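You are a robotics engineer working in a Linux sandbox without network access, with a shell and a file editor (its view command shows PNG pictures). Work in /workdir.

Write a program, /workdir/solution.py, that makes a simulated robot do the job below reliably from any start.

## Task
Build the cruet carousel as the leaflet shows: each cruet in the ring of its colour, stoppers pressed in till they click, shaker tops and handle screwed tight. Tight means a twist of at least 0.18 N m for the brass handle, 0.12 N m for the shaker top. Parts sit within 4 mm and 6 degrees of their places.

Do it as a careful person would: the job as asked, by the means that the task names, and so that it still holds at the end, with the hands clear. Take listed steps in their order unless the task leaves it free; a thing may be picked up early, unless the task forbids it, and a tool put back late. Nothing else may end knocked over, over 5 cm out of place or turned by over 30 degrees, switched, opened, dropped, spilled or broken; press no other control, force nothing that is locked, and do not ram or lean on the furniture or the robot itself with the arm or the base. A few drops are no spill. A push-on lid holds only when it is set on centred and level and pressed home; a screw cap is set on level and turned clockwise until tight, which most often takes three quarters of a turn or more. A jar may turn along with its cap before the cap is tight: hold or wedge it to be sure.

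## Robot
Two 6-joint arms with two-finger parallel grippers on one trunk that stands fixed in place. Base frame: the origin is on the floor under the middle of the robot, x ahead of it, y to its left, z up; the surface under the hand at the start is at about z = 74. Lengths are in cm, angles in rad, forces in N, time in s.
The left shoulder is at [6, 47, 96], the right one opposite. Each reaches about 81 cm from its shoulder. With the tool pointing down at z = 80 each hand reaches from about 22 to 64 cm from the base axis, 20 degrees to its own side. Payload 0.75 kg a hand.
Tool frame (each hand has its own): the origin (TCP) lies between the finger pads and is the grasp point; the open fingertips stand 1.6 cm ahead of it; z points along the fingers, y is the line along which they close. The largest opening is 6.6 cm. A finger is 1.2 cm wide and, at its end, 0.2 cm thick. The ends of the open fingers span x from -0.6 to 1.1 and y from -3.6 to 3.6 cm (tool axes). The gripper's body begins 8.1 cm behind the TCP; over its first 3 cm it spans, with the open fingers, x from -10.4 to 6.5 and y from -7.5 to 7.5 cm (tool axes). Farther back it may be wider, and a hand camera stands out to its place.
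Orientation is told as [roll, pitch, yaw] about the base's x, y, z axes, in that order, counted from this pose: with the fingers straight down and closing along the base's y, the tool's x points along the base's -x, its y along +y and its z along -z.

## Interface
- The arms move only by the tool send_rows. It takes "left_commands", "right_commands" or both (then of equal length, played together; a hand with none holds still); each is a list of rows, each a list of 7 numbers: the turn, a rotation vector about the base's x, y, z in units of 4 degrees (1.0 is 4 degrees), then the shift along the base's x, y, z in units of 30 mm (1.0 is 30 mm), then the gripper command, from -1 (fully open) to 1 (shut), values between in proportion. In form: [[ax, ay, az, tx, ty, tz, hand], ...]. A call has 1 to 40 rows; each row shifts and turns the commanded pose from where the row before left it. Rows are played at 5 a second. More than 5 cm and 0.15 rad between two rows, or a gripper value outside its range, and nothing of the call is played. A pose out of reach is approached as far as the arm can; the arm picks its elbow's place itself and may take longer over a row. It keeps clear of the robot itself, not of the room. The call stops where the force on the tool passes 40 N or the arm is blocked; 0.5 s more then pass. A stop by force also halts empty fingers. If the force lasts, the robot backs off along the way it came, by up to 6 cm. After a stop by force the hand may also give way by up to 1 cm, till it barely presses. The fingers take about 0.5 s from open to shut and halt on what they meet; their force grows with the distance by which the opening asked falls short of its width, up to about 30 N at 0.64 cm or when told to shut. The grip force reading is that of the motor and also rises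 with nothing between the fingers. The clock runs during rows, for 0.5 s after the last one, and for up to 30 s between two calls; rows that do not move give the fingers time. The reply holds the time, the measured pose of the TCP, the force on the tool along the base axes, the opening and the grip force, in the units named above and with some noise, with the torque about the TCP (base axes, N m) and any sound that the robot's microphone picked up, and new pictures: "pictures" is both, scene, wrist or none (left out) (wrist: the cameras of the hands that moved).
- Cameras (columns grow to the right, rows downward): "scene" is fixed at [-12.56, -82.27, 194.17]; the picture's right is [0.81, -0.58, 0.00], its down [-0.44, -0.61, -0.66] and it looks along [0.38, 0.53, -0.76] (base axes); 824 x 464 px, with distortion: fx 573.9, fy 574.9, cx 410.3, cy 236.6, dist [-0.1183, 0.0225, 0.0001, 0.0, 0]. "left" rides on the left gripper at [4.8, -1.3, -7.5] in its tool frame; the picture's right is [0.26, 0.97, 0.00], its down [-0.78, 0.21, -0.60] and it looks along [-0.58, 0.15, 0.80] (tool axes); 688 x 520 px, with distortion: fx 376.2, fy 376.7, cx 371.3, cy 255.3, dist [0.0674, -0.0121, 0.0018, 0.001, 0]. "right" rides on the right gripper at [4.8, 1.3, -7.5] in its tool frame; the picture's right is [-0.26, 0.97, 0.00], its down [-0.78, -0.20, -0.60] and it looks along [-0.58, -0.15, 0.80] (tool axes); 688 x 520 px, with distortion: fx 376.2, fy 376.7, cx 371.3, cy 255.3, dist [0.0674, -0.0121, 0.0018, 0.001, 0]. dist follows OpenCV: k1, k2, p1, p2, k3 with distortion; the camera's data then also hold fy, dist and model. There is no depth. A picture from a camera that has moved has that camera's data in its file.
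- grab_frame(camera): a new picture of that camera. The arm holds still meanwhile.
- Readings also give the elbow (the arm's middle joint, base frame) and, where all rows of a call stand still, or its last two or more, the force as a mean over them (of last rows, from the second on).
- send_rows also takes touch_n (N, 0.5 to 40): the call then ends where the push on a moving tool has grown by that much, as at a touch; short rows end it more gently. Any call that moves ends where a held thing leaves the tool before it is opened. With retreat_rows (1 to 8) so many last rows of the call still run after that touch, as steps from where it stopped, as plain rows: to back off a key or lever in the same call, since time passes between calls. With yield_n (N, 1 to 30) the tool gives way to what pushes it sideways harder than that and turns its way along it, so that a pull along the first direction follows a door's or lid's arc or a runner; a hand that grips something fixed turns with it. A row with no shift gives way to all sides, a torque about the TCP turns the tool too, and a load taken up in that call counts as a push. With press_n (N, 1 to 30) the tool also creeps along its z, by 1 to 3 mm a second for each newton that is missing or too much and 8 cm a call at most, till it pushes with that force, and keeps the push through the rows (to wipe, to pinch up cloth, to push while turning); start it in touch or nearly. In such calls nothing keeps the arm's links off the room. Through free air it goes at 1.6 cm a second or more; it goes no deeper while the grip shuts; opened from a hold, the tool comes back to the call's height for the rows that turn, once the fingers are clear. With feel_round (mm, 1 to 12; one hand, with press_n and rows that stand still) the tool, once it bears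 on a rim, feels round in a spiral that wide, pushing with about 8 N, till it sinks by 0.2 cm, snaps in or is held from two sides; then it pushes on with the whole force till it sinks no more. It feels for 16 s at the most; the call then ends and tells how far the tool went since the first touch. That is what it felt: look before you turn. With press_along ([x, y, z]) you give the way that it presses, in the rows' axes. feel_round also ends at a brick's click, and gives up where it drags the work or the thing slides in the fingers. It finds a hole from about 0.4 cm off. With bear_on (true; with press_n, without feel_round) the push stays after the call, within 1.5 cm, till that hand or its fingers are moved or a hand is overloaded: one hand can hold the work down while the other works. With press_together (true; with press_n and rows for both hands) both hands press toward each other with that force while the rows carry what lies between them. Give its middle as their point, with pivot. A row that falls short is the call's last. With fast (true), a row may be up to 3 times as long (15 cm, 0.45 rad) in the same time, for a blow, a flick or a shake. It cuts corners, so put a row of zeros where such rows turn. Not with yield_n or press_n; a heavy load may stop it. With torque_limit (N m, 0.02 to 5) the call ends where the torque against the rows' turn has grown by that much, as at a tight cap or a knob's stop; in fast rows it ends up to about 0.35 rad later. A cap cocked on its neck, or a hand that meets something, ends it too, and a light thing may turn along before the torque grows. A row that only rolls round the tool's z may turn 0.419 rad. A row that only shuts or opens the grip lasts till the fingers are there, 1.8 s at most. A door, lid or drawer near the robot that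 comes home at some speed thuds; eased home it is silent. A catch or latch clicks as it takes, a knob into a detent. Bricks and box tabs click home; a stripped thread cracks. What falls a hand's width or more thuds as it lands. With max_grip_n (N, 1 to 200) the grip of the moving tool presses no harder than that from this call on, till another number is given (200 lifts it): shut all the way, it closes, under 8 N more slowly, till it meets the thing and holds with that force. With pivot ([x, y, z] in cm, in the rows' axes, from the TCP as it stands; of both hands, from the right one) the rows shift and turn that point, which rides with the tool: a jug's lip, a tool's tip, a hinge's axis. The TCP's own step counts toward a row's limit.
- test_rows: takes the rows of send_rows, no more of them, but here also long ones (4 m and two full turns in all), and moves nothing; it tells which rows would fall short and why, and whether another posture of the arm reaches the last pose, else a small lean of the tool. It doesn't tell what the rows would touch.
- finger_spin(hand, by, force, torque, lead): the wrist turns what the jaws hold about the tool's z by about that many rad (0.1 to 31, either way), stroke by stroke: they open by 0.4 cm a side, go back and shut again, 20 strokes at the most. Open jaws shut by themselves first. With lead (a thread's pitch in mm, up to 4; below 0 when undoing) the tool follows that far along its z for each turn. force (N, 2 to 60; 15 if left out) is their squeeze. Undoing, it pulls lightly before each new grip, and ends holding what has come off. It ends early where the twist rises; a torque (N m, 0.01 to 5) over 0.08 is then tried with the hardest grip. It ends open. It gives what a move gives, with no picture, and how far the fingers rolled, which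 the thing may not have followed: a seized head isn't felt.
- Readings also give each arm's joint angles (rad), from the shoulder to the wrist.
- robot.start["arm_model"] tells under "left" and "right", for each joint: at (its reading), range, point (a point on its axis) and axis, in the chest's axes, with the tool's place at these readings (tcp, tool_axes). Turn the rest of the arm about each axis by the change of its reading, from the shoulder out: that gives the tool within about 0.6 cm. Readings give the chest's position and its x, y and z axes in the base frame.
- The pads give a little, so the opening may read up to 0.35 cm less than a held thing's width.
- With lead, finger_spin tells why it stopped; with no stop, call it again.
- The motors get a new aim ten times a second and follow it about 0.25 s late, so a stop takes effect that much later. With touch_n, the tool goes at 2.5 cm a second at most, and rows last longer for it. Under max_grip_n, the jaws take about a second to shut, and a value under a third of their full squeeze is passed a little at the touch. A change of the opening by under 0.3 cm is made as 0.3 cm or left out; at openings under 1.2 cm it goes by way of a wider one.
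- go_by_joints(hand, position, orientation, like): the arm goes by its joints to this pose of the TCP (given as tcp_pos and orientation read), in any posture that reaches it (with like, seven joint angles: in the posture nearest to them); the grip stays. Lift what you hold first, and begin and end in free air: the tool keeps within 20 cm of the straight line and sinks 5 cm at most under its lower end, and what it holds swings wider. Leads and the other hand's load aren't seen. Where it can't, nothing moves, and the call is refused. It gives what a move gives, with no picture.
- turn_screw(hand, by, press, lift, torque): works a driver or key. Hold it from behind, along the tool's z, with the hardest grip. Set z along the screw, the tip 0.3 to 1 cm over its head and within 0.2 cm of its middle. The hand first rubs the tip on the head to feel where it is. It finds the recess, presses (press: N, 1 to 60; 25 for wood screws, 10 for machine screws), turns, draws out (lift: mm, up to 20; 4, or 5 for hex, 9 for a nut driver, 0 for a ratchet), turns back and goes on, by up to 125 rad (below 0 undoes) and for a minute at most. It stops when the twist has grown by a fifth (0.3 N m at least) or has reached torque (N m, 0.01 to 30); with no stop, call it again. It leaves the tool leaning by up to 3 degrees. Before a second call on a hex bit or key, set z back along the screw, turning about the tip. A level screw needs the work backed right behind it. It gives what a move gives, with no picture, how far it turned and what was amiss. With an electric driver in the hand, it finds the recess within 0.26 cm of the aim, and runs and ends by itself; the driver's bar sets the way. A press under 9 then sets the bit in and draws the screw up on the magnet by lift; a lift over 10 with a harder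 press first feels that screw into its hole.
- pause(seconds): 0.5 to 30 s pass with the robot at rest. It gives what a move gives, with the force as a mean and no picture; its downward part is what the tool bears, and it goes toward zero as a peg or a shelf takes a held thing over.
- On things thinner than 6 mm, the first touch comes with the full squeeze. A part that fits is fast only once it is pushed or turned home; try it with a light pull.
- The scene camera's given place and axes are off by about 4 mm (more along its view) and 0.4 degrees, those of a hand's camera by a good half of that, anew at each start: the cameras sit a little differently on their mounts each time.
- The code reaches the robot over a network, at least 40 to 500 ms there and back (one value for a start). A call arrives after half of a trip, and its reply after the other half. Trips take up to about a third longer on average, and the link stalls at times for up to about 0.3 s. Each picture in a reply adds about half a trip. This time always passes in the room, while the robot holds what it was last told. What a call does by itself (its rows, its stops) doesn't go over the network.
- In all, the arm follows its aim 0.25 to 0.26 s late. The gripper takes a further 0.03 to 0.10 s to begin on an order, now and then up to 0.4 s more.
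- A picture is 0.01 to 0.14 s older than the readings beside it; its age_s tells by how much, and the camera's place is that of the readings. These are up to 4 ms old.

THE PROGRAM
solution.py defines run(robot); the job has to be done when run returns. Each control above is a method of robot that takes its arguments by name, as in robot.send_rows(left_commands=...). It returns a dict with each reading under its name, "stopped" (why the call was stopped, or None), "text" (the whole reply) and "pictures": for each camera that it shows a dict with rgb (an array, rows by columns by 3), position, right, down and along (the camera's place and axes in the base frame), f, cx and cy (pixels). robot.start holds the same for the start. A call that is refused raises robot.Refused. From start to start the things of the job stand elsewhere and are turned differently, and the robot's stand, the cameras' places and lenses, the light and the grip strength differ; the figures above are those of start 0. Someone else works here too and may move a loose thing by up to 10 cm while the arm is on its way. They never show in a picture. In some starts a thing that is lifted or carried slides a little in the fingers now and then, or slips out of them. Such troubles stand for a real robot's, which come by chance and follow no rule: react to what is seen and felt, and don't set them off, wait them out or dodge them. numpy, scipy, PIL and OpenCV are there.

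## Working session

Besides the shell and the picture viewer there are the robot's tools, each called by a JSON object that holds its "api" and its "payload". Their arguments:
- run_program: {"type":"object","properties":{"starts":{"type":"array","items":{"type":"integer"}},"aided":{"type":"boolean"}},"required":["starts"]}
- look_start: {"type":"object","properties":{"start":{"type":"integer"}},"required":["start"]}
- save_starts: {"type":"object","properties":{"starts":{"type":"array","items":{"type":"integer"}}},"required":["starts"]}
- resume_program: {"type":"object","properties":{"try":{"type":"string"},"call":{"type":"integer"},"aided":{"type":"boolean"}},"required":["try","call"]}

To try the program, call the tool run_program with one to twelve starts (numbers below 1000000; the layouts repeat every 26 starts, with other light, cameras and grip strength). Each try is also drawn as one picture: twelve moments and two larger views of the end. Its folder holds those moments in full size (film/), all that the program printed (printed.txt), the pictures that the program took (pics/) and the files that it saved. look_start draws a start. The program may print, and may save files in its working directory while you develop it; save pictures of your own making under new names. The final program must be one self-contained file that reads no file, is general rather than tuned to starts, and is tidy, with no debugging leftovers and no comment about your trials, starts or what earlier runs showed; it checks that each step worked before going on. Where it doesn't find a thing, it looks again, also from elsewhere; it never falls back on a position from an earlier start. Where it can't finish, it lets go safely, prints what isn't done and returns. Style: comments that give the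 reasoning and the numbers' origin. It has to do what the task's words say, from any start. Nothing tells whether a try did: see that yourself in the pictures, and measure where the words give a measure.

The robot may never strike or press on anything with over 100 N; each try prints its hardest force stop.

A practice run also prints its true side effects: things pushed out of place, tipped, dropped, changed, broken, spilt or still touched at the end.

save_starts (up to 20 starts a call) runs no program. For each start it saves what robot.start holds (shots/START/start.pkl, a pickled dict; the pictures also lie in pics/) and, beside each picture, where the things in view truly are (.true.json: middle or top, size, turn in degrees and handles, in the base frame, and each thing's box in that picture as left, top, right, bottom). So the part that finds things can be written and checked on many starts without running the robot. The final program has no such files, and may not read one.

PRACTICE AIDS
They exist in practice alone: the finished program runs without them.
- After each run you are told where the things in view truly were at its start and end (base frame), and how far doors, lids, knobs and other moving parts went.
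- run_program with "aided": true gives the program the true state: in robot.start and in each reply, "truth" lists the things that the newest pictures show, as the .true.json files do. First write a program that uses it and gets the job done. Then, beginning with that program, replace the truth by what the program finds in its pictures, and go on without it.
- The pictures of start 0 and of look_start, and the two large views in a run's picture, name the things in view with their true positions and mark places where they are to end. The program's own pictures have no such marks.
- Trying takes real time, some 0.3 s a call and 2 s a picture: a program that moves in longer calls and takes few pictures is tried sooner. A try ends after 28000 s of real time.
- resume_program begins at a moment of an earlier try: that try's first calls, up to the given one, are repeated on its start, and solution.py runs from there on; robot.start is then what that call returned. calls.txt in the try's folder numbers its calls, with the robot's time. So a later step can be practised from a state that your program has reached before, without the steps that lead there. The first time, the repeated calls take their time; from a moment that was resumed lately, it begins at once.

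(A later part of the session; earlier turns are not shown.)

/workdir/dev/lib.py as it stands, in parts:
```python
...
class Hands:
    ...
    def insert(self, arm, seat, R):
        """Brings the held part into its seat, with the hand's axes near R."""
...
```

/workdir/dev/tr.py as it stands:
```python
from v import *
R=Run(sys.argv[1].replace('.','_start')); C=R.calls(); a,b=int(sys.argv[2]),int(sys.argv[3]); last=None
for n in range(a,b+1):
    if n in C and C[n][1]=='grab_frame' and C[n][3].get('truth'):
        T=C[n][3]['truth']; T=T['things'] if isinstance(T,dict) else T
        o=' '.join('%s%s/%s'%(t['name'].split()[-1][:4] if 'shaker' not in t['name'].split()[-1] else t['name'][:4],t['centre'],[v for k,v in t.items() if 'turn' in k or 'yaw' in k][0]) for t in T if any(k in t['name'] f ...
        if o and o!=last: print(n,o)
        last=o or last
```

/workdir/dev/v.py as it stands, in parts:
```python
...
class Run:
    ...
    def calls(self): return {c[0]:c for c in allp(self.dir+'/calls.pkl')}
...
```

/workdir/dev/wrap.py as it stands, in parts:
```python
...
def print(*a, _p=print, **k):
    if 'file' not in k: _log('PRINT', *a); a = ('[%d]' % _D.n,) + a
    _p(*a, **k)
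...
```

View /workdir/v/a.png

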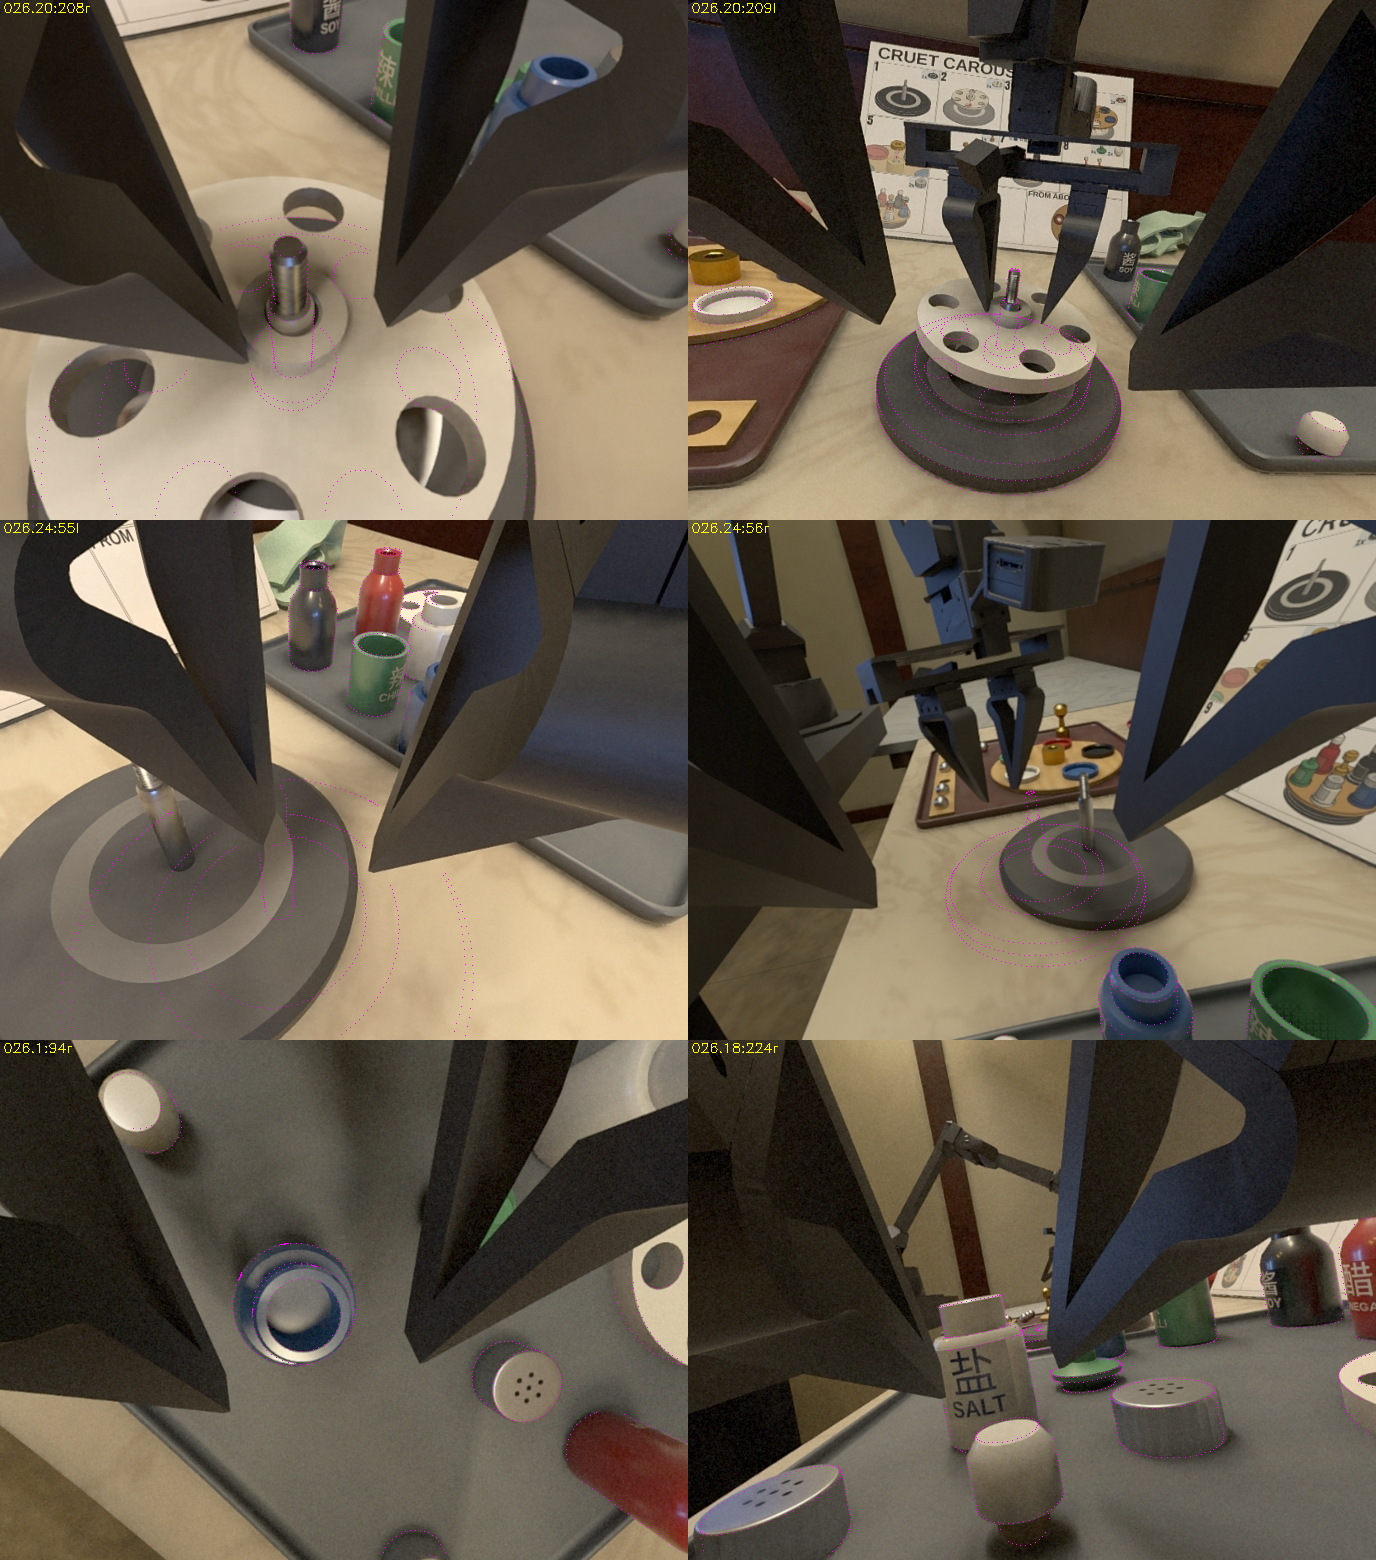

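```bash
cd /workdir; awk '$1>=192 && $1<=240' runs/026_start20/log.txt | cut -c1-190 | sed 's/  */ /g'; for s in 9 19 10 24; do echo; awk '/>drag/,/STEP . mount/' runs/026_start$s/log.txt | grep -E "drag|push|fit|!!" | cut -c1-150 | sed 's/  */ /g' | head -24; done
```

```text
 196 375.2 fit foot 0.52 cage 0.66 ball 0.85 ball 0.80 ball 0.85 [-0. 0. 1.1]
 196 375.2 >spin_stroke -0.43
 196 375.2 <spin_stroke stroke(0.43 r cage -0.43 [ 40.87 -12. 78.41]/0.00) 
 196 375.2 >hover_over R cage[ 40.52 -12. 75.66] [7] 4.40
 196 375.2 .watch L[26.25 -8.89 87.86]/0.57
 199 380.8 fit foot 0.59 cage 0.61 ball 0.98 ball 0.97 ball 0.94 [-0.5 -0.1 1.3]
 199 380.8 <hover_over [0.03 0.07 0.02] 
 200 385.2 .push R miss [-2.4 -2.2 -8. ] F [1.9 1. 2.2] z 80.41
 201 386.6 .push R miss [-2.7 -2.9 -3.5] F [-1.5 -1.8 9.8] z 78.71
 202 387.6 .push R miss [-2.6 -2.5 -0.6] F [-7. -7.8 17. ] z 78.41
 203 389.2 .shut w 2.69 grip 31.6
 204 391.2 >let_go R
 209 395.6 fit foot 0.40 cage 0.09 ball -0.02 ball -0.00 ball -0.05 [-0. 0.1 0.6]
 209 395.6 fit foot 0.39 cage 0.10 ball 0.00 ball -0.07 ball -0.05 [-0.2 0.2 0.5]
 209 395.6 PRINT Looking again, since the carousel is not where it was.
 209 395.6 == STEP 10 check cpu 69 MB 299 min 11.8
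 209 395.6 >free_hand L
 209 395.6 >let_go L
 211 399.0 >free_hand R
 211 399.0 >let_go R
 213 401.9 >review
 213 401.9 >overview
 213 401.9 >park L
 220 413.5 fit foot 0.66 cage 0.65 ball 0.86 ball 0.84 ball 0.81 [0.1 0.1 0.5]
 220 413.5 <overview [v v v] 
 220 413.5 fit ball 0.86 [0.6 0.2 0. ]
 220 413.5 .measure ball True off [0.6 0.2 0. ] tilt 0.0
 220 413.5 fit ball 0.84 [0. 0.6 0. ]
 220 413.5 .measure ball True off [0. 0.6 0. ] tilt 0.0
 220 413.5 fit ball 0.84 [0.3 0.5 0. ]
 220 413.5 .measure ball True off [0.3 0.5 0. ] tilt 0.0
 220 413.5 == STEP 11 mount a ball cpu 70 MB 299 min 12.3
 220 413.5 >mount ball[41.08 20.3 74.5 ] seat[37.37 -8.6 75.55] plan(1.70 l 0.30)
 220 413.5 >pick ball[41.08 20.3 74.5 ] plan(1.70 l 0.30)
 222 417.3 fit ball 1.07 [0.2 0.3 0. ]
 223 420.8 .push L miss [ 0.4 -2.3 1.8] F [ 1.1 -1.5 2.3] z 78.51
 224 421.9 .push L miss [1.9 0.1 3. ] F [ 0.8 -0.9 2.8] z 77.31
 225 423.5 .push L miss [1.4 1.1 1.9] F [ 1.7 -1.6 2.6] z 77.01
 226 424.9 .shut w 1.84 grip 18.5
 227 426.0 >insert L seat[37.37 -8.6 75.55] .
 228 430.8 .watch R[ 30.89 -21.84 87.8 ]/0.56
 230 436.1 .approach L miss [ 2.6 -1.1 0.1] F [ 0.8 -0.2 1.8] z 80.19
 232 436.1 fit foot 0.43 cage 0.58 ball 0.88 ball 0.81 ball 0.78 [-0.1 0.1 0.3]
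 232 436.1 fit ball 1.13 foot 0.45 cage 0.59 ball 0.88 ball 0.81 ball 0.77 [-0.4 0.1 0.5] [-0. 0. 0.1]
 232 436.1 .look True hold [ 0.78 -0.04 2.47] tilt 0.5 w 1.84
 233 439.1 .approach L miss [-0.8 0.2 1.4] F [ 0.4 -0.6 1.1] z 79.51
 234 440.2 .push L miss [-0.9 0.8 -1.9] F [-5.8 11.1 0.4] z 78.66
 235 441.1 .push L miss [ 0.7 -1.1 0.5] F [ 3.8 -7.2 -1.4] z 78.56
 235 441.1 >let_go L
 240 444.5 fit foot 0.47 cage 0.53 ball 0.84 ball 0.83 ball 0.78 [0.1 0.3 0.8]
 240 444.5 fit ball 0.95 [-0. 0.6 0. ]
 240 444.5 .measure ball True off [-0. 0.6 0. ] tilt 0.0
 240 444.5 == STEP 12 mount a ball cpu 72 MB 299 min 13.4
 240 444.5 >mount ball[40.21 25.93 74.5 ] seat[ 36.17 -13.13 75.55] plan(1.42 l 0.45)
 240 444.5 >pick ball[40.21 25.93 74.5 ] plan(1.42 l 0.45)

 52 100.4 >drag [47.76 -4.5 74. ]
 56 116.7 fit foot 0.65 [-1.2 -0.9 1.3]
 57 121.6 .push R miss [-0.6 -2.7 1.7] F [1.8 3.4 2.3] z 78.15
 58 122.8 .push R miss [-1.3 -2. 3.2] F [-1.2 -0.2 2.7] z 77.85
 60 128.3 .push R miss [ 29.4 -27.9 2.9] F [17.6 8. -6.3] z 77.85
 61 130.9 .push R miss [ 24.2 -25.6 2.8] F [ 6.3 -13.2 2.6] z 77.85
 62 132.7 !! stopped in row 5 (right hand): the arm was blocked; the commanded pose is now the measured one
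 62 132.7 .push R miss [ 21.8 -24.4 3.2] F [-6.5 -4.6 2.7] z 77.85
 76 157.7 fit foot 0.77 [-0.6 -0.1 0.8]

 52 98.8 >drag [41.92 -0.5 74. ]
 56 115.4 fit foot 0.67 [-1.3 -0.8 0.7]
 57 119.9 .push R miss [-2.3 -0.4 -0.2] F [-5.6 -4.4 3.1] z 78.16
 58 121.1 .push R miss [-0.9 1.9 4. ] F [-5.1 -3.3 2.4] z 77.86
 60 128.5 .push R miss [ 42.7 -34.8 4.5] F [18. 4.8 -6.6] z 77.86
 61 130.9 !! stopped in row 8 (right hand): the arm was blocked; the commanded pose is now the measured one
 61 130.9 .push R miss [ 20.7 -16.8 4.8] F [-2.7 4. 1.3] z 77.86
 75 155.5 fit foot 0.77 [ 0. -0.3 0.9]

 52 80.8 >drag [38.6 4.5 74. ]
 56 109.9 fit foot 0.68 [-0.5 0.1 0.7]
 57 113.6 .push L miss [-2.4 3.3 3.7] F [ 1.8 -0.4 2.3] z 78.02
 58 115.0 .push L miss [-3.9 3.1 2.1] F [-8.6 8.4 1.4] z 77.72
 60 120.7 .push L miss [32.8 27.7 2.5] F [16.4 -4.6 -5.1] z 77.72
 61 123.4 !! stopped in row 9 (left hand): the arm was blocked; the commanded pose is now the measured one
 61 123.4 .push L miss [23.6 20.9 2.9] F [ 2.2 -3.5 2.7] z 77.72
 75 143.9 fit foot 0.81 [-0. -0.1 0.6]

 52 84.7 >drag [33.6 -0.5 74. ]
 56 107.7 fit foot 0.07 [ 0. 0.1 -0.1]
 56 107.7 fit foot 0.07 [-0.1 0. -0.1]
 67 122.3 fit foot 0.05 [-0. -0.1 -0.1]
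 67 122.3 fit foot 0.07 [ 0.1 0.1 -0. ]
 83 149.1 fit foot 0.76 [ 0.7 -0. -0.2]
 83 149.1 >drag [33.6 -0.5 74. ]
 87 155.8 fit foot 0.69 [-0. -0.3 0.5]
 88 156.8 .push L miss [-1.7 -0.8 -0.7] F [-9.2 9.5 0.1] z 85.72
 89 160.6 .push L miss [-2.9 -0.8 -0.3] F [-2.1 2.4 2.4] z 78.02
 90 161.6 .push L miss [-1.3 0.1 0.4] F [-0.3 0.1 2.8] z 77.72
 92 167.4 .push L miss [42.6 25.2 0.5] F [18.9 -7.5 -6.5] z 77.72
 93 169.9 .push L miss [-15.5 -4.7 0.9] F [ 2.7 14.3 -5.5] z 77.72
 94 171.3 .push L miss [-15.3 -5.7 0.5] F [-1.1 6.3 5.5] z 77.72
 108 192.9 fit foot 0.78 [-0.1 0. 0.6]
```

```bash
cd /workdir/dev; cat > /tmp/q.py <<'EOF'
import sys; sys.path.insert(0,'/workdir/dev')
from v import *
R=Run('026_start20'); C=R.calls()
for n in range(203,209):
    c=C[n]; r=c[3]; print(n,c[1],len(c[2].get('right_commands',[])),c[2].get('right_commands',[[0]])[-1][-1],r['right_tcp_pos'],r['right_grip_width'],r['right_wrist_force'],r['right_ft_torque'],r['t'])
EOF
python /tmp/q.py; Z=0 python tr.py 026.20 196 240 cage foot | head; grep -h "\.look" ../runs/026_start*/log.txt | wc -l; cat > sh.py <<'EOF'
import sys,re,glob,collections,numpy as np
# shares of in-hand looks, sights and measures by kind
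D=collections.defaultdict(list)
for f in glob.glob('/workdir/runs/%s_start*/log.txt'%sys.argv[1]):
    L=open(f).read().splitlines()
    for i,l in enumerate(L[:-1]):
        m=re.search(r' fit (\w+) (-?[\d.]+)',l)
        if not m: continue
        nx=L[i+1]; tag='look' if '.look' in nx else 'measure' if '.measure' in nx else 'sight' if '>pick' in L[i-1] else None
        if tag: D[tag,m[1]].append((float(m[2]),f.split('start')[1].split('/')[0]+':'+l.split()[0]))
        if m[1]=='foot' and not tag:
            m=re.search(r' fit foot (-?[\d.]+)( (cage|plat) (-?[\d.]+))?',l); D['see',m[3] or 'foot'].append((float(m[4] or m[1]),f.split('start')[1].split('/')[0]+':'+l.split()[0]))
for k in sorted(D):
    a=sorted(D[k]); print('%-8s%-5s%4d'%(*k,len(a)),np.round(np.percentile([x[0] for x in a],[0,5,25,50,100]),2),' '.join('%s=%.2f'%x[::-1] for x in a[:4] if x[0]<.33))
EOF
python sh.py 025
```

```text
203 send_rows 1 1.0 [40.43, -12.04, 78.37] 2.69 [-7.1, -6.0, 13.1] [0.31, -0.17, 0.1] 389.2
204 send_rows 7 1.0 [40.22, -12.03, 78.39] 2.54 [1.4, 4.4, 3.3] [0.22, -0.21, 0.28] 391.2
205 send_rows 3 1.0 [40.22, -12.04, 78.39] 2.54 [-3.8, -1.6, 6.1] [0.06, -0.14, 0.21] 392.5
206 send_rows 1 -0.07272727272727275 [40.2, -12.16, 78.39] 3.47 [-4.3, -0.8, 10.7] [0.22, -0.21, 0.14] 393.5
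207 send_rows 7 -0.07272727272727275 [40.02, -12.49, 82.03] 3.6 [1.9, 3.7, -7.7] [0.2, -0.17, -0.04] 395.6
196 foot[40.5, -11.8, 78.6]/-87.0 cage[40.5, -11.9, 76.5]/145.0
208 foot[40.5, -11.8, 78.6]/-87.0 cage[40.5, -11.8, 79.6]/134.0
216 foot[40.5, -11.8, 78.6]/-87.0 cage[40.5, -11.8, 76.5]/134.0
72
look    ball   52 [0.29 0.51 0.67 0.7  0.9 ] 1:162=0.29
look    cage    6 [0.29 0.3  0.34 0.39 0.5 ] 9:106=0.29
look    chil    3 [0.37 0.37 0.38 0.38 0.4 ] 
look    coll    5 [0.51 0.51 0.53 0.57 0.59] 
look    hand    5 [0.41 0.41 0.43 0.49 0.6 ] 
look    lid     3 [0.41 0.42 0.48 0.55 0.56] 
look    pepp    4 [0.27 0.28 0.32 0.34 0.36] 1:437=0.27
look    plat    6 [0.34 0.35 0.38 0.4  0.48] 
look    salt    6 [0.33 0.34 0.36 0.38 0.52] 
look    soy     4 [0.25 0.26 0.32 0.36 0.48] 1:457=0.25
look    stop    3 [0.51 0.52 0.54 0.58 0.62] 
look    top     1 [0.53 0.53 0.53 0.53 0.53] 
look    vine    4 [0.27 0.28 0.32 0.37 0.45] 24:510=0.27
measure ball   36 [0.02 0.5  0.65 0.68 0.79] 1:170=0.02
measure cage    6 [0.39 0.4  0.42 0.48 0.57] 
measure chil    3 [0.47 0.47 0.49 0.51 0.55] 
measure coll    5 [0.56 0.57 0.59 0.65 0.69] 
measure hand   53 [0.18 0.23 0.47 0.51 0.62] 19:324=0.18 19:358=0.21 19:382=0.23 19:408=0.23
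measure lid     3 [0.23 0.23 0.24 0.26 0.44] 0:551=0.23 1:579=0.26
measure pepp    4 [0.27 0.29 0.36 0.4  0.44] 3:412=0.27
measure plat    6 [0.25 0.27 0.34 0.4  0.44] 9:427=0.25 1:249=0.32
measure salt    4 [0.29 0.31 0.38 0.41 0.46] 24:439=0.29
measure soy     4 [0.28 0.29 0.35 0.42 0.59] 3:539=0.28
measure stop    5 [0.25 0.25 0.27 0.36 0.53] 3:596=0.25 1:634=0.27
measure top    29 [0.18 0.22 0.33 0.43 0.53] 1:744=0.18 1:685=0.21 1:844=0.23 1:1258=0.26
measure vine    4 [0.28 0.29 0.35 0.38 0.42] 3:505=0.28
see     cage  116 [0.   0.14 0.31 0.44 0.67] 0:260=0.00 19:245=0.00 1:249=0.00 24:245=0.00
see     foot   26 [0.17 0.2  0.38 0.48 0.69] 24:66=0.17 1:66=0.18 0:66=0.25
see     plat  170 [0.15 0.28 0.37 0.42 0.61] 3:374=0.15 1:844=0.22 19:324=0.25 19:350=0.25
sight   ball   33 [0.66 0.67 0.71 0.8  0.95] 
sight   cage    8 [0.04 0.21 0.6  0.7  0.86] 9:80=0.04
sight   chil    4 [0.28 0.3  0.36 0.45 0.53] 24:520=0.28
sight   coll    5 [0.64 0.64 0.65 0.65 0.66] 
sight   hand    5 [0.56 0.57 0.6  0.62 0.64] 
sight   lid     2 [0.58 0.58 0.6  0.61 0.64] 
sight   pepp    2 [0.51 0.51 0.52 0.53 0.55] 
sight   plat    6 [0.32 0.36 0.49 0.51 0.57] 1:230=0.32
sight   salt    4 [0.59 0.59 0.61 0.62 0.66] 
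sight   soy     3 [0.43 0.43 0.45 0.47 0.63] 
sight   stop    3 [0.55 0.56 0.6  0.64 0.68] 
sight   top     1 [0.58 0.58 0.58 0.58 0.58] 
sight   vine    5 [0.07 0.13 0.38 0.45 0.56] 1:524=0.07Traceback (most recent call last):
  File "/tmp/q.py", line 5, in <module>
    c=C[n]; r=c[3]; print(n,c[1],len(c[2].get('right_commands',[])),c[2].get('right_commands',[[0]])[-1][-1],r['right_tcp_pos'],r['right_grip_width'],r['right_wrist_force'],r['right_ft_torque'],r['t'])
                                                                                                             ~^^^^^^^^^^^^^^^^^
KeyError: 'right_tcp_pos'
```

```bash
cd /workdir; ls; ls dev src; wc -l src/*
```

```text
__pycache__
dev
pics
runs
shots
solution.py
src
start0
v
dev:
ba0.py
build.sh
cache1.pkl
cache24.pkl
cal0.pkl
cal0b.pkl
cal3.pkl
cal9.pkl
cam0.py
cfg
dev.sh
devrun.py
ed.py
err0.py
err1.py
ex1.py
ex10.py
ex11.py
ex12.py
ex13.py
ex14.py
ex15.py
ex16.py
ex17.py
ex2.py
ex3.py
ex4.py
ex5.py
ex6.py
ex7.py
ex8.py
ex9.py
ex_lib.py
exlib.py
go.sh
heat.py
kin0.py
lib.py
mkcache.py
mont.py
prof.py
sf.py
sh.py
src_old1
src_old2
stiff.py
stop
t1.py
t10.py
t11.py
t12.py
t13.py
t14.py
t15.py
t16.py
t17.py
t18.py
t19.py
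t2.py
t20.py
t21.py
t22.py
t23.py
t24.py
t25.py
t26.py
t27.py
t28.py
t29.py
t3.py
t30.py
t31.py
t32.py
t33.py
t34.py
t4.py
t5.py
t6.py
t7.py
t8.py
t9.py
tools.py
tr.py
tr0b.pkl
u1.py
u2.py
u3.py
u4.py
u5.py
u6.py
v.py
w1.py
w2.py
w3.pkl
w3.py
w4.pkl
w4.py
w5.py
w6.py
wrap.py
zz.py

src:
a_kin.py
b_view.py
c_calib.py
d_shape.py
e_parts.py
f_find.py
g_arm.py
h_plan.py
i_work.py
j_scout.py
k_carousel.py
l_hands.py
m_turn.py
z_run.py
   155 src/a_kin.py
   147 src/b_view.py
    95 src/c_calib.py
   325 src/d_shape.py
    60 src/e_parts.py
   262 src/f_find.py
   285 src/g_arm.py
   120 src/h_plan.py
   157 src/i_work.py
   177 src/j_scout.py
   166 src/k_carousel.py
   205 src/l_hands.py
   195 src/m_turn.py
   199 src/z_run.py
  2548 total
```

```bash
cd /workdir; cat src/a_kin.py src/b_view.py src/c_calib.py
```

```text
import itertools
import math

import cv2
import numpy as np
from scipy import sparse
from scipy.optimize import linear_sum_assignment
from scipy.spatial import ConvexHull, cKDTree
from scipy.spatial.transform import Rotation

X_AXIS, Y_AXIS, UP = np.eye(3)
TOOL_DOWN = np.diag([-1.0, 1.0, -1.0])  # tool axes at roll = pitch = yaw = 0


def turn(vector):
    """Rotation matrix of a rotation vector."""
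    return cv2.Rodrigues(np.asarray(vector, float))[0]


def turn_of(matrix):
    """Rotation vector of a rotation matrix."""
    return Rotation.from_matrix(matrix).as_rotvec()


def skew(v):
    """Cross-product matrices of an array of vectors."""
    m = np.zeros(v.shape[:-1] + (3, 3))
    m[..., 0, 1], m[..., 0, 2], m[..., 1, 2] = -v[..., 2], v[..., 1], -v[..., 0]
    return m - np.swapaxes(m, -1, -2)


def unit(v):
    return v / np.maximum(np.linalg.norm(v, axis=-1, keepdims=True), 1e-9)


def wrap(angle):
    return (angle + math.pi) % (2 * math.pi) - math.pi


def heading(angle):
    return np.array([math.cos(angle), math.sin(angle), 0.0])


def attitude(yaw, lean=0.0):
    """Tool axes with the fingers leaning from the vertical towards the heading yaw.

    The line along which the fingers close stays level, so an upright part is gripped square.
    """
    return turn(UP * yaw) @ turn([0.0, -lean, 0.0]) @ TOOL_DOWN


class Pose:
    """A place p (cm) and axes R (columns)."""

    def __init__(self, p, R=None):
        self.p = np.array(p, float)
        self.R = np.eye(3) if R is None else np.array(R, float)

    def __matmul__(self, other):
        return Pose(self.p + self.R @ other.p, self.R @ other.R)

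    def inverse(self):
        return Pose(-self.R.T @ self.p, self.R.T)

    def apply(self, points):
        return np.asarray(points) @ self.R.T + self.p

    def local(self, points):
        return (np.asarray(points) - self.p) @ self.R

    def shifted(self, by):
        return Pose(self.p + by, self.R)

    def moved(self, twist):
        """Shifted by twist[:3] and turned about its own origin by twist[3:] (base axes)."""
        return Pose(self.p + twist[:3], turn(twist[3:]) @ self.R)

    def twist_to(self, other):
        return np.r_[other.p - self.p, turn_of(other.R @ self.R.T)]

    def tilt(self):
        return math.acos(min(1.0, self.R[2, 2]))


class Chain:
    """One arm's geometry, and the errors of its readings once they are calibrated.

    The errors are a constant offset in each joint, a small shift and turn of the hand camera on
    its mount, and a small shift and tilt of the arm's base.
    """

    JOINTS = [0, 1, 3, 4, 5, 6]  # the third of the seven readings is a fixed dummy
    # Their spread before calibration (cm, rad), from the robot's description: "2 to 6 degrees" at the
    # wrist, "some millimetres" in place, and 0.2 cm and 0.2 degrees for the camera, more along its view.
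    SPREAD = np.r_[[0.015] * 3, [0.05] * 3, 0.17, 0.17, 0.33, [0.003] * 3, [0.5] * 3, [0.006] * 2]

    def __init__(self, start, side):
        model = start["arm_model"][side]
        chest = Pose(start["chest position"])
        self.axes = unit(np.array(model["axis"], float)[self.JOINTS])
        self.points = chest.apply(np.array(model["point"], float)[self.JOINTS])
        self.tool = Pose(chest.apply(model["tcp"]), Rotation.from_matrix(np.array(model["tool_axes"]).T).as_matrix())
        self.limits = np.array(model["range"])[self.JOINTS]
        # Refer everything to the posture with all joints at zero: the arm straight up.
        self.tool, self.axes, self.points = self.frames(-np.array(model["at"])[self.JOINTS])
        self.shoulder = self.points[1]
        self.errors = np.zeros(len(self.SPREAD))
        self.white = np.full(3, 255.0)  # what its camera reads for a white surface

    def frames(self, q):
        """The tool's pose and each joint's axis and point at the joint angles q."""
        at = Pose(np.zeros(3))
        axes, points = [], []
        for axis, point, angle in zip(self.axes, self.points, q):
            axes.append(at.R @ axis)
            points.append(at.apply(point))
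            R = turn(axis * angle)
            at = at @ Pose(point - R @ point, R)
        return at @ self.tool, np.array(axes), np.array(points)

    def jacobian(self, q, point=None):
        tool, axes, points = self.frames(q)
        return np.r_[np.cross(axes, (tool.p if point is None else point) - points).T, axes.T]

    def solve(self, pose):
        """Joint angles (elbow up, wrist bent down) for a tool pose; None if out of reach."""
        upper, fore = self.points[2] - self.shoulder, self.points[4] - self.points[2]
        a, b = np.linalg.norm(upper), np.linalg.norm(fore)
        w = pose.p - pose.R[:, 2] * np.linalg.norm(self.tool.p - self.points[4]) - self.shoulder
        d = np.linalg.norm(w)
        if not 12.0 < d < a + b:
            return None
        crank = math.atan2(upper[0], upper[2])
        bend = math.acos((d * d - a * a - b * b) / (2 * a * b))
        swing = math.atan2(w[1], w[0])
        lift = math.atan2(math.hypot(w[0], w[1]), w[2]) - math.atan2(b * math.sin(bend), a + b * math.cos(bend))
        M = (turn(UP * swing) @ turn([0.0, lift + bend, 0.0])).T @ pose.R
        q = np.array([swing, lift - crank, bend + crank, math.atan2(M[1, 2], M[0, 2]),
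                      math.acos(np.clip(M[2, 2], -1, 1)), math.atan2(M[2, 1], -M[2, 0])])
        q *= np.round(self.axes.sum(axis=1))  # the left arm counts some joints the other way
        for _ in range(2):  # the model's axes are not exactly square: polish
            q = q + np.linalg.lstsq(self.jacobian(q), self.frames(q)[0].twist_to(pose), rcond=1e-4)[0]
        return q

    def base(self):
        """The rigid motion that takes the arm from where it should stand to where it does."""
        R = turn([*self.errors[15:17], 0.0])
        return Pose(self.errors[12:15] + self.shoulder - R @ self.shoulder, R)

    def true_pose(self, q):
        return self.base() @ self.frames(q + self.errors[:6])[0]

    def correction(self, q):
        """The rigid motion that takes the hand from where it is read to where it is."""
        return self.true_pose(q) @ self.frames(q)[0].inverse()


class Block:
    """A convex piece of the hand, lofted through rectangles (x0, x1, y0, y1, z)."""

    def __init__(self, spacing, *slices):
        corners = [(x, y, z) for x0, x1, y0, y1, z in slices for x in (x0, x1) for y in (y0, y1)]
        self.planes = np.unique(ConvexHull(corners).equations.round(5), axis=0)
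        points = []
        for a, b in zip(np.array(slices), np.array(slices[1:])):
            for x0, x1, y0, y1, z in np.linspace(a, b, int(abs(b[4] - a[4]) / spacing) + 2):
                xs, ys = (np.linspace(u, v, int((v - u) / spacing) + 2) for u, v in ((x0, x1), (y0, y1)))
                points += [(x, y, z) for x in xs for y in ys if x in (x0, x1) or y in (y0, y1) or z == slices[0][4]]
        self.points = np.array(points)


# The hand in tool axes (cm). A finger's y counts outward from its pad: a blade that widens from
# the tip, then its thick root. Finger sizes are read off the hand camera's pictures; those of the
# palm, the camera's stalk and the housing opposite to it are from the robot's description.
PAD_X, TIP_Z = 0.35, 1.6
FINGER = [Block(0.6, (-0.25, 0.95, 0.0, 0.2, TIP_Z), (-1.7, 2.7, 0.2, 2.0, -4.8)),
          Block(1.2, (-1.7, 2.7, 0.3, 2.2, -4.8), (-2.3, 3.2, 0.4, 2.2, -5.5), (-2.3, 3.2, 0.4, 2.2, -6.4),
                (-1.8, 1.8, 0.4, 2.2, -8.1))]
BODY = [Block(1.6, (-2.8, 2.8, -7.5, 7.5, -8.1), (-3.5, 3.5, -7.5, 7.5, -11.5)),
        Block(2.5, (-3.5, 3.5, -3.5, 3.5, -11.5), (-3.5, 3.5, -3.5, 3.5, -23.0)),
        Block(1.2, (2.5, 6.5, -2.8, 2.8, -6.6), (2.5, 6.5, -2.8, 2.8, -10.5)),
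        Block(1.8, (-10.4, -2.8, -2.8, 2.8, -10.0), (-10.4, -2.8, -2.8, 2.8, -16.0))]


def finger_hulls(opening):
    return [np.c_[block.planes[:, :3] * [1.0, sign, 1.0], block.planes[:, 3] - block.planes[:, 1] * opening / 2]
            for sign in (1.0, -1.0) for block in FINGER]


def hand_hulls(opening):
    return finger_hulls(opening) + [block.planes for block in BODY]


def finger_points(opening):
    one = np.concatenate([block.points for block in FINGER]) + [0.0, opening / 2, 0.0]
    return np.r_[one, one * [1.0, -1.0, 1.0]]


BODY_POINTS = np.concatenate([block.points for block in BODY])


def hull_blocks(planes, points, eye, margin):
    """Whether the sight lines from points to eye pass through the hull, grown by margin."""
    a = points @ planes[:, :3].T + planes[:, 3] - margin
    b = eye @ planes[:, :3].T + planes[:, 3] - margin
    with np.errstate(divide="ignore", invalid="ignore"):
        t = a / (a - b)
    enter = np.where(a > 0, np.where(b > 0, 2.0, t), 0.0).max(axis=1)
    leave = np.where((a <= 0) & (b > 0), t, 1.0).min(axis=1)
    return enter < leave


class View:
    """A picture with its camera; the camera's pose follows the arm's calibration."""

    def __init__(self, picture, chain, q, tool, opening):
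        self.rgb = np.ascontiguousarray(picture["rgb"][:, :, :3])
        axes = np.array([picture["right"], picture["down"], picture["along"]], float).T
        self.read = Pose(picture["position"], Rotation.from_matrix(axes).as_matrix())
        self.focal = np.array([picture["f"], picture.get("fy", picture["f"])], float)
        self.centre = np.array([picture["cx"], picture["cy"]], float)
        self.dist = np.array(picture.get("dist", np.zeros(5)), float)
        self.chain, self.q, self.read_tool, self.opening = chain, q, tool, opening
        self.size = np.array(self.rgb.shape[1::-1])
        self.smooth = cv2.GaussianBlur(self.rgb, (0, 0), 0.8)  # against the grain
        self.other_hands = []  # (pose, hulls) of a hand that works in this view
        self._clear = None
        self.update()

    def update(self):
        fix = self.chain.correction(self.q)
        self.tool = fix @ self.read_tool
        self.pose = fix @ self.read @ Pose(self.chain.errors[6:9], turn(self.chain.errors[9:12]))

    def shift(self, by):
        self.tool, self.pose = self.tool.shifted(by), self.pose.shifted(by)

    def by_errors(self):
        """How the camera's pose (shift, turn) changes with each of the arm's errors."""
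        joints = self.chain.jacobian(self.q + self.chain.errors[:6], self.pose.p)
        base = np.block([[np.eye(3), -skew(self.pose.p - self.chain.shoulder)], [np.zeros((3, 3)), np.eye(3)]])
        return np.c_[joints, np.kron(np.eye(2), self.pose.R), base[:, :5]]

    def project(self, points):
        """Pixels of base-frame points; those behind or far beside the camera land off the picture."""
        c = self.pose.local(points)
        depth = np.maximum(c[..., 2], 1e-3)
        x, y = np.clip(c[..., 0] / depth, -1.6, 1.6), np.clip(c[..., 1] / depth, -1.6, 1.6)
        k1, k2, p1, p2 = self.dist[:4]
        r2 = x * x + y * y
        gain = 1 + r2 * (k1 + k2 * r2)
        u = x * gain + 2 * p1 * x * y + p2 * (r2 + 2 * x * x)
        v = y * gain + p1 * (r2 + 2 * y * y) + 2 * p2 * x * y
        return np.stack([u, v], -1) * self.focal + self.centre

    def by_point(self, points):
        """Change of the pixels with the points (n x 2 x 3); the slight distortion is left out."""
        c = self.pose.local(points)
        J = np.zeros((len(c), 2, 3))
        J[:, 0, 0] = J[:, 1, 1] = 1 / c[:, 2]
        J[:, :, 2] = -c[:, :2] / c[:, 2:] ** 2
        return (J * self.focal[:, None]) @ self.pose.R.T

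    def rays(self, pixels):
        K = np.array([[self.focal[0], 0, self.centre[0]], [0, self.focal[1], self.centre[1]], [0, 0, 1]])
        flat = cv2.undistortPoints(np.asarray(pixels, float).reshape(-1, 1, 2), K, self.dist).reshape(-1, 2)
        return unit(np.c_[flat, np.ones(len(flat))]) @ self.pose.R.T

    def on_level(self, pixels, z):
        d = self.rays(pixels)
        return self.pose.p + d * ((z - self.pose.p[2]) / np.minimum(d[:, 2], -1e-3))[:, None]

    def may_show(self, centre, size):
        """Whether any of a sphere lies in the field of view, near enough to be measured."""
        x, y, z = self.pose.local(centre)
        return abs(x) < z + 1.5 * size and abs(y) < 0.7 * z + 1.3 * size and math.hypot(x, y, z) < 42.0 + size

    def in_sight(self, points, margin=0.1):
        """Whether points lie in the picture and not behind the fingers."""
        pixels = self.project(points)
        seen = ((pixels > 3) & (pixels < self.size - 4)).all(axis=1)
        hands = [(self.tool, finger_hulls(self.opening))] + self.other_hands
        for tool, hulls in hands if seen.any() else ():
            local, eye = tool.local(points[seen]), tool.local(self.pose.p)
            seen[seen] = ~np.any([hull_blocks(planes, local, eye, margin) for planes in hulls], axis=0)
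        return seen

    def clear_at(self, pixels):
        """Like in_sight, but quick and coarse: by pixels, for things beyond the fingers."""
        if self._clear is None:
            grid = np.mgrid[0:self.size[1]:4, 0:self.size[0]:4][::-1].transpose(1, 2, 0)
            seen = self.in_sight(self.pose.p + 30.0 * self.rays(grid + 0.0), 0.2)
            self._clear = cv2.erode(seen.reshape(grid.shape[:2]).astype(np.float32), np.ones((3, 3)))
        return cv2.remap(self._clear, pixels / 4, None, cv2.INTER_NEAREST)

    def sample(self, pixels):
        """Colours at pixels."""
        flat = pixels.reshape(-1, 2).astype(np.float32)
        rows = -(-len(flat) // 1000)  # remap takes maps of limited width only
        grid = np.resize(flat, (rows, 1000, 2))
        colours = cv2.remap(self.smooth, grid, None, cv2.INTER_LINEAR, borderMode=cv2.BORDER_REPLICATE)
        return colours.reshape(-1, 3)[:len(flat)].reshape(pixels.shape[:-1] + (3,)).astype(np.float32)


def find_features(view):
    """SIFT features of a view that are clear of the fingers: (pixels, descriptors, spread in px)."""
    grey = cv2.cvtColor(view.rgb, cv2.COLOR_RGB2GRAY)
    grey = cv2.convertScaleAbs(grey, alpha=220.0 / max(np.percentile(grey, 99), 40.0))
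    keys, marks = cv2.SIFT_create(1800, contrastThreshold=0.012).detectAndCompute(grey, None)
    if len(keys) < 20:
        return np.zeros((0, 2)), np.zeros((0, 128), np.float32), np.zeros(0)
    pixels = np.array([k.pt for k in keys]) - 0.25  # SIFT's doubled picture shifts them by a quarter pixel
    free = view.in_sight(view.pose.p + 30.0 * view.rays(pixels), 0.25)
    marks = np.sqrt(marks / np.maximum(marks.sum(axis=1, keepdims=True), 1.0))
    spread = 0.5 * np.clip(np.array([k.size for k in keys]) / 4, 1, 4)
    return pixels[free], marks[free], spread[free]


def feature_tracks(views):
    """Features matched over three or more views: (view index, point index, pixel, spread, points)."""
    features = [find_features(view) for view in views]
    rays = [view.rays(f[0]) if len(f[0]) else None for view, f in zip(views, features)]
    parent = {}

    def root(key):
        while parent.setdefault(key, key) != key:
            key = parent[key]
        return key

    for i, j in ((i, j) for i in range(len(views)) for j in range(i)):
        if rays[i] is None or rays[j] is None:
            continue
        likeness = features[i][1] @ features[j][1].T
        rows = np.arange(len(likeness))
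        best = likeness.argmax(axis=1)
        mutual = likeness.argmax(axis=0)[best] == rows
        first = likeness[rows, best]
        likeness[rows, best] = 0
        a = rows[mutual & (1 - first < 0.6 * (1 - likeness.max(axis=1)))]  # Lowe's ratio, squared
        if len(a) < 15:
            continue
        flat = [(r @ v.pose.R) for r, v in ((rays[i][a], views[i]), (rays[j][best[a]], views[j]))]
        flat = [f[:, :2] / f[:, 2:] for f in flat]
        agree = cv2.findEssentialMat(flat[0], flat[1], np.eye(3), cv2.RANSAC, 0.999, 1.0 / views[i].focal[0])[1]
        if agree is not None and agree.sum() >= 12:
            for k in a[agree.ravel() > 0]:
                parent[root((i, k))] = root((j, best[k]))
    groups = {}
    for key in list(parent):
        groups.setdefault(root(key), []).append(key)
    seen, points = [], []
    for group in groups.values():
        if len(group) < 3 or len({i for i, _ in group}) < len(group):
            continue
        d = np.array([rays[i][k] for i, k in group])
        eyes = np.array([views[i].pose.p for i, _ in group])
        across = np.eye(3) - d[:, :, None] * d[:, None, :]
        if np.linalg.eigvalsh(across.sum(axis=0))[0] < 0.01:
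            continue
        point = np.linalg.solve(across.sum(axis=0), np.einsum("nij,nj->i", across, eyes))
        # The readings are off by up to some 6 degrees; a ray that misses by more is a wrong match.
        if 66.0 < point[2] < 110.0 and (np.sum(unit(point - eyes) * d, axis=1) > math.cos(0.13)).all():
            seen += [(i, len(points), *features[i][0][k], features[i][2][k]) for i, k in group]
            points.append(point)
    seen = np.array(seen).reshape(-1, 5)
    return seen[:, 0].astype(int), seen[:, 1].astype(int), seen[:, 2:4], seen[:, 4], np.array(points)


def feature_equations(views, chains, tracks, scale):
    """Normal equations (H, g) of the arms' errors from the tracks, with the points eliminated.

    Also returns a function that moves the points once the errors' step is known, and the share
    of the observations that fit. Misses beyond scale (in spreads) count less and less.
    """
    which, point, pixel, spread, points = tracks
    n, each = len(which), len(Chain.SPREAD)
    miss, by_point, by_error = np.zeros((n, 2)), np.zeros((n, 2, 3)), np.zeros((n, 2, each * len(chains)))
    for i, view in enumerate(views):
        own = np.flatnonzero(which == i)
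        X = points[point[own]]
        miss[own] = view.project(X) - pixel[own]
        by_point[own] = J = view.by_point(X)
        k = each * chains.index(view.chain)
        by_error[own, :, k:k + each] = np.concatenate([-J, J @ skew(X - view.pose.p)], axis=2) @ view.by_errors()
    size = np.linalg.norm(miss, axis=1) / spread
    weight = 1 / (spread ** 2 * (1 + (size / scale) ** 2))
    gather = sparse.csr_matrix((weight, (point, np.arange(n))), shape=(len(points), n))
    both = np.concatenate([by_point, by_error, miss[:, :, None]], axis=2)
    sums = (gather @ np.einsum("nia,nib->nab", by_point, both).reshape(n, -1)).reshape(len(points), 3, -1)
    solved = np.linalg.solve(sums[:, :, :3] + 1e-4 * np.eye(3), sums[:, :, 3:])
    rest = both[:, :, 3:].reshape(2 * n, -1)
    system = rest.T @ (rest * np.repeat(weight, 2)[:, None]) - np.einsum("pia,pib->ab", sums[:, :, 3:], solved)

    def follow(step):
        points[:] -= solved @ np.r_[step, 1.0]

    return system[:-1, :-1], system[:-1, -1], follow, float(np.mean(size < 3))
```

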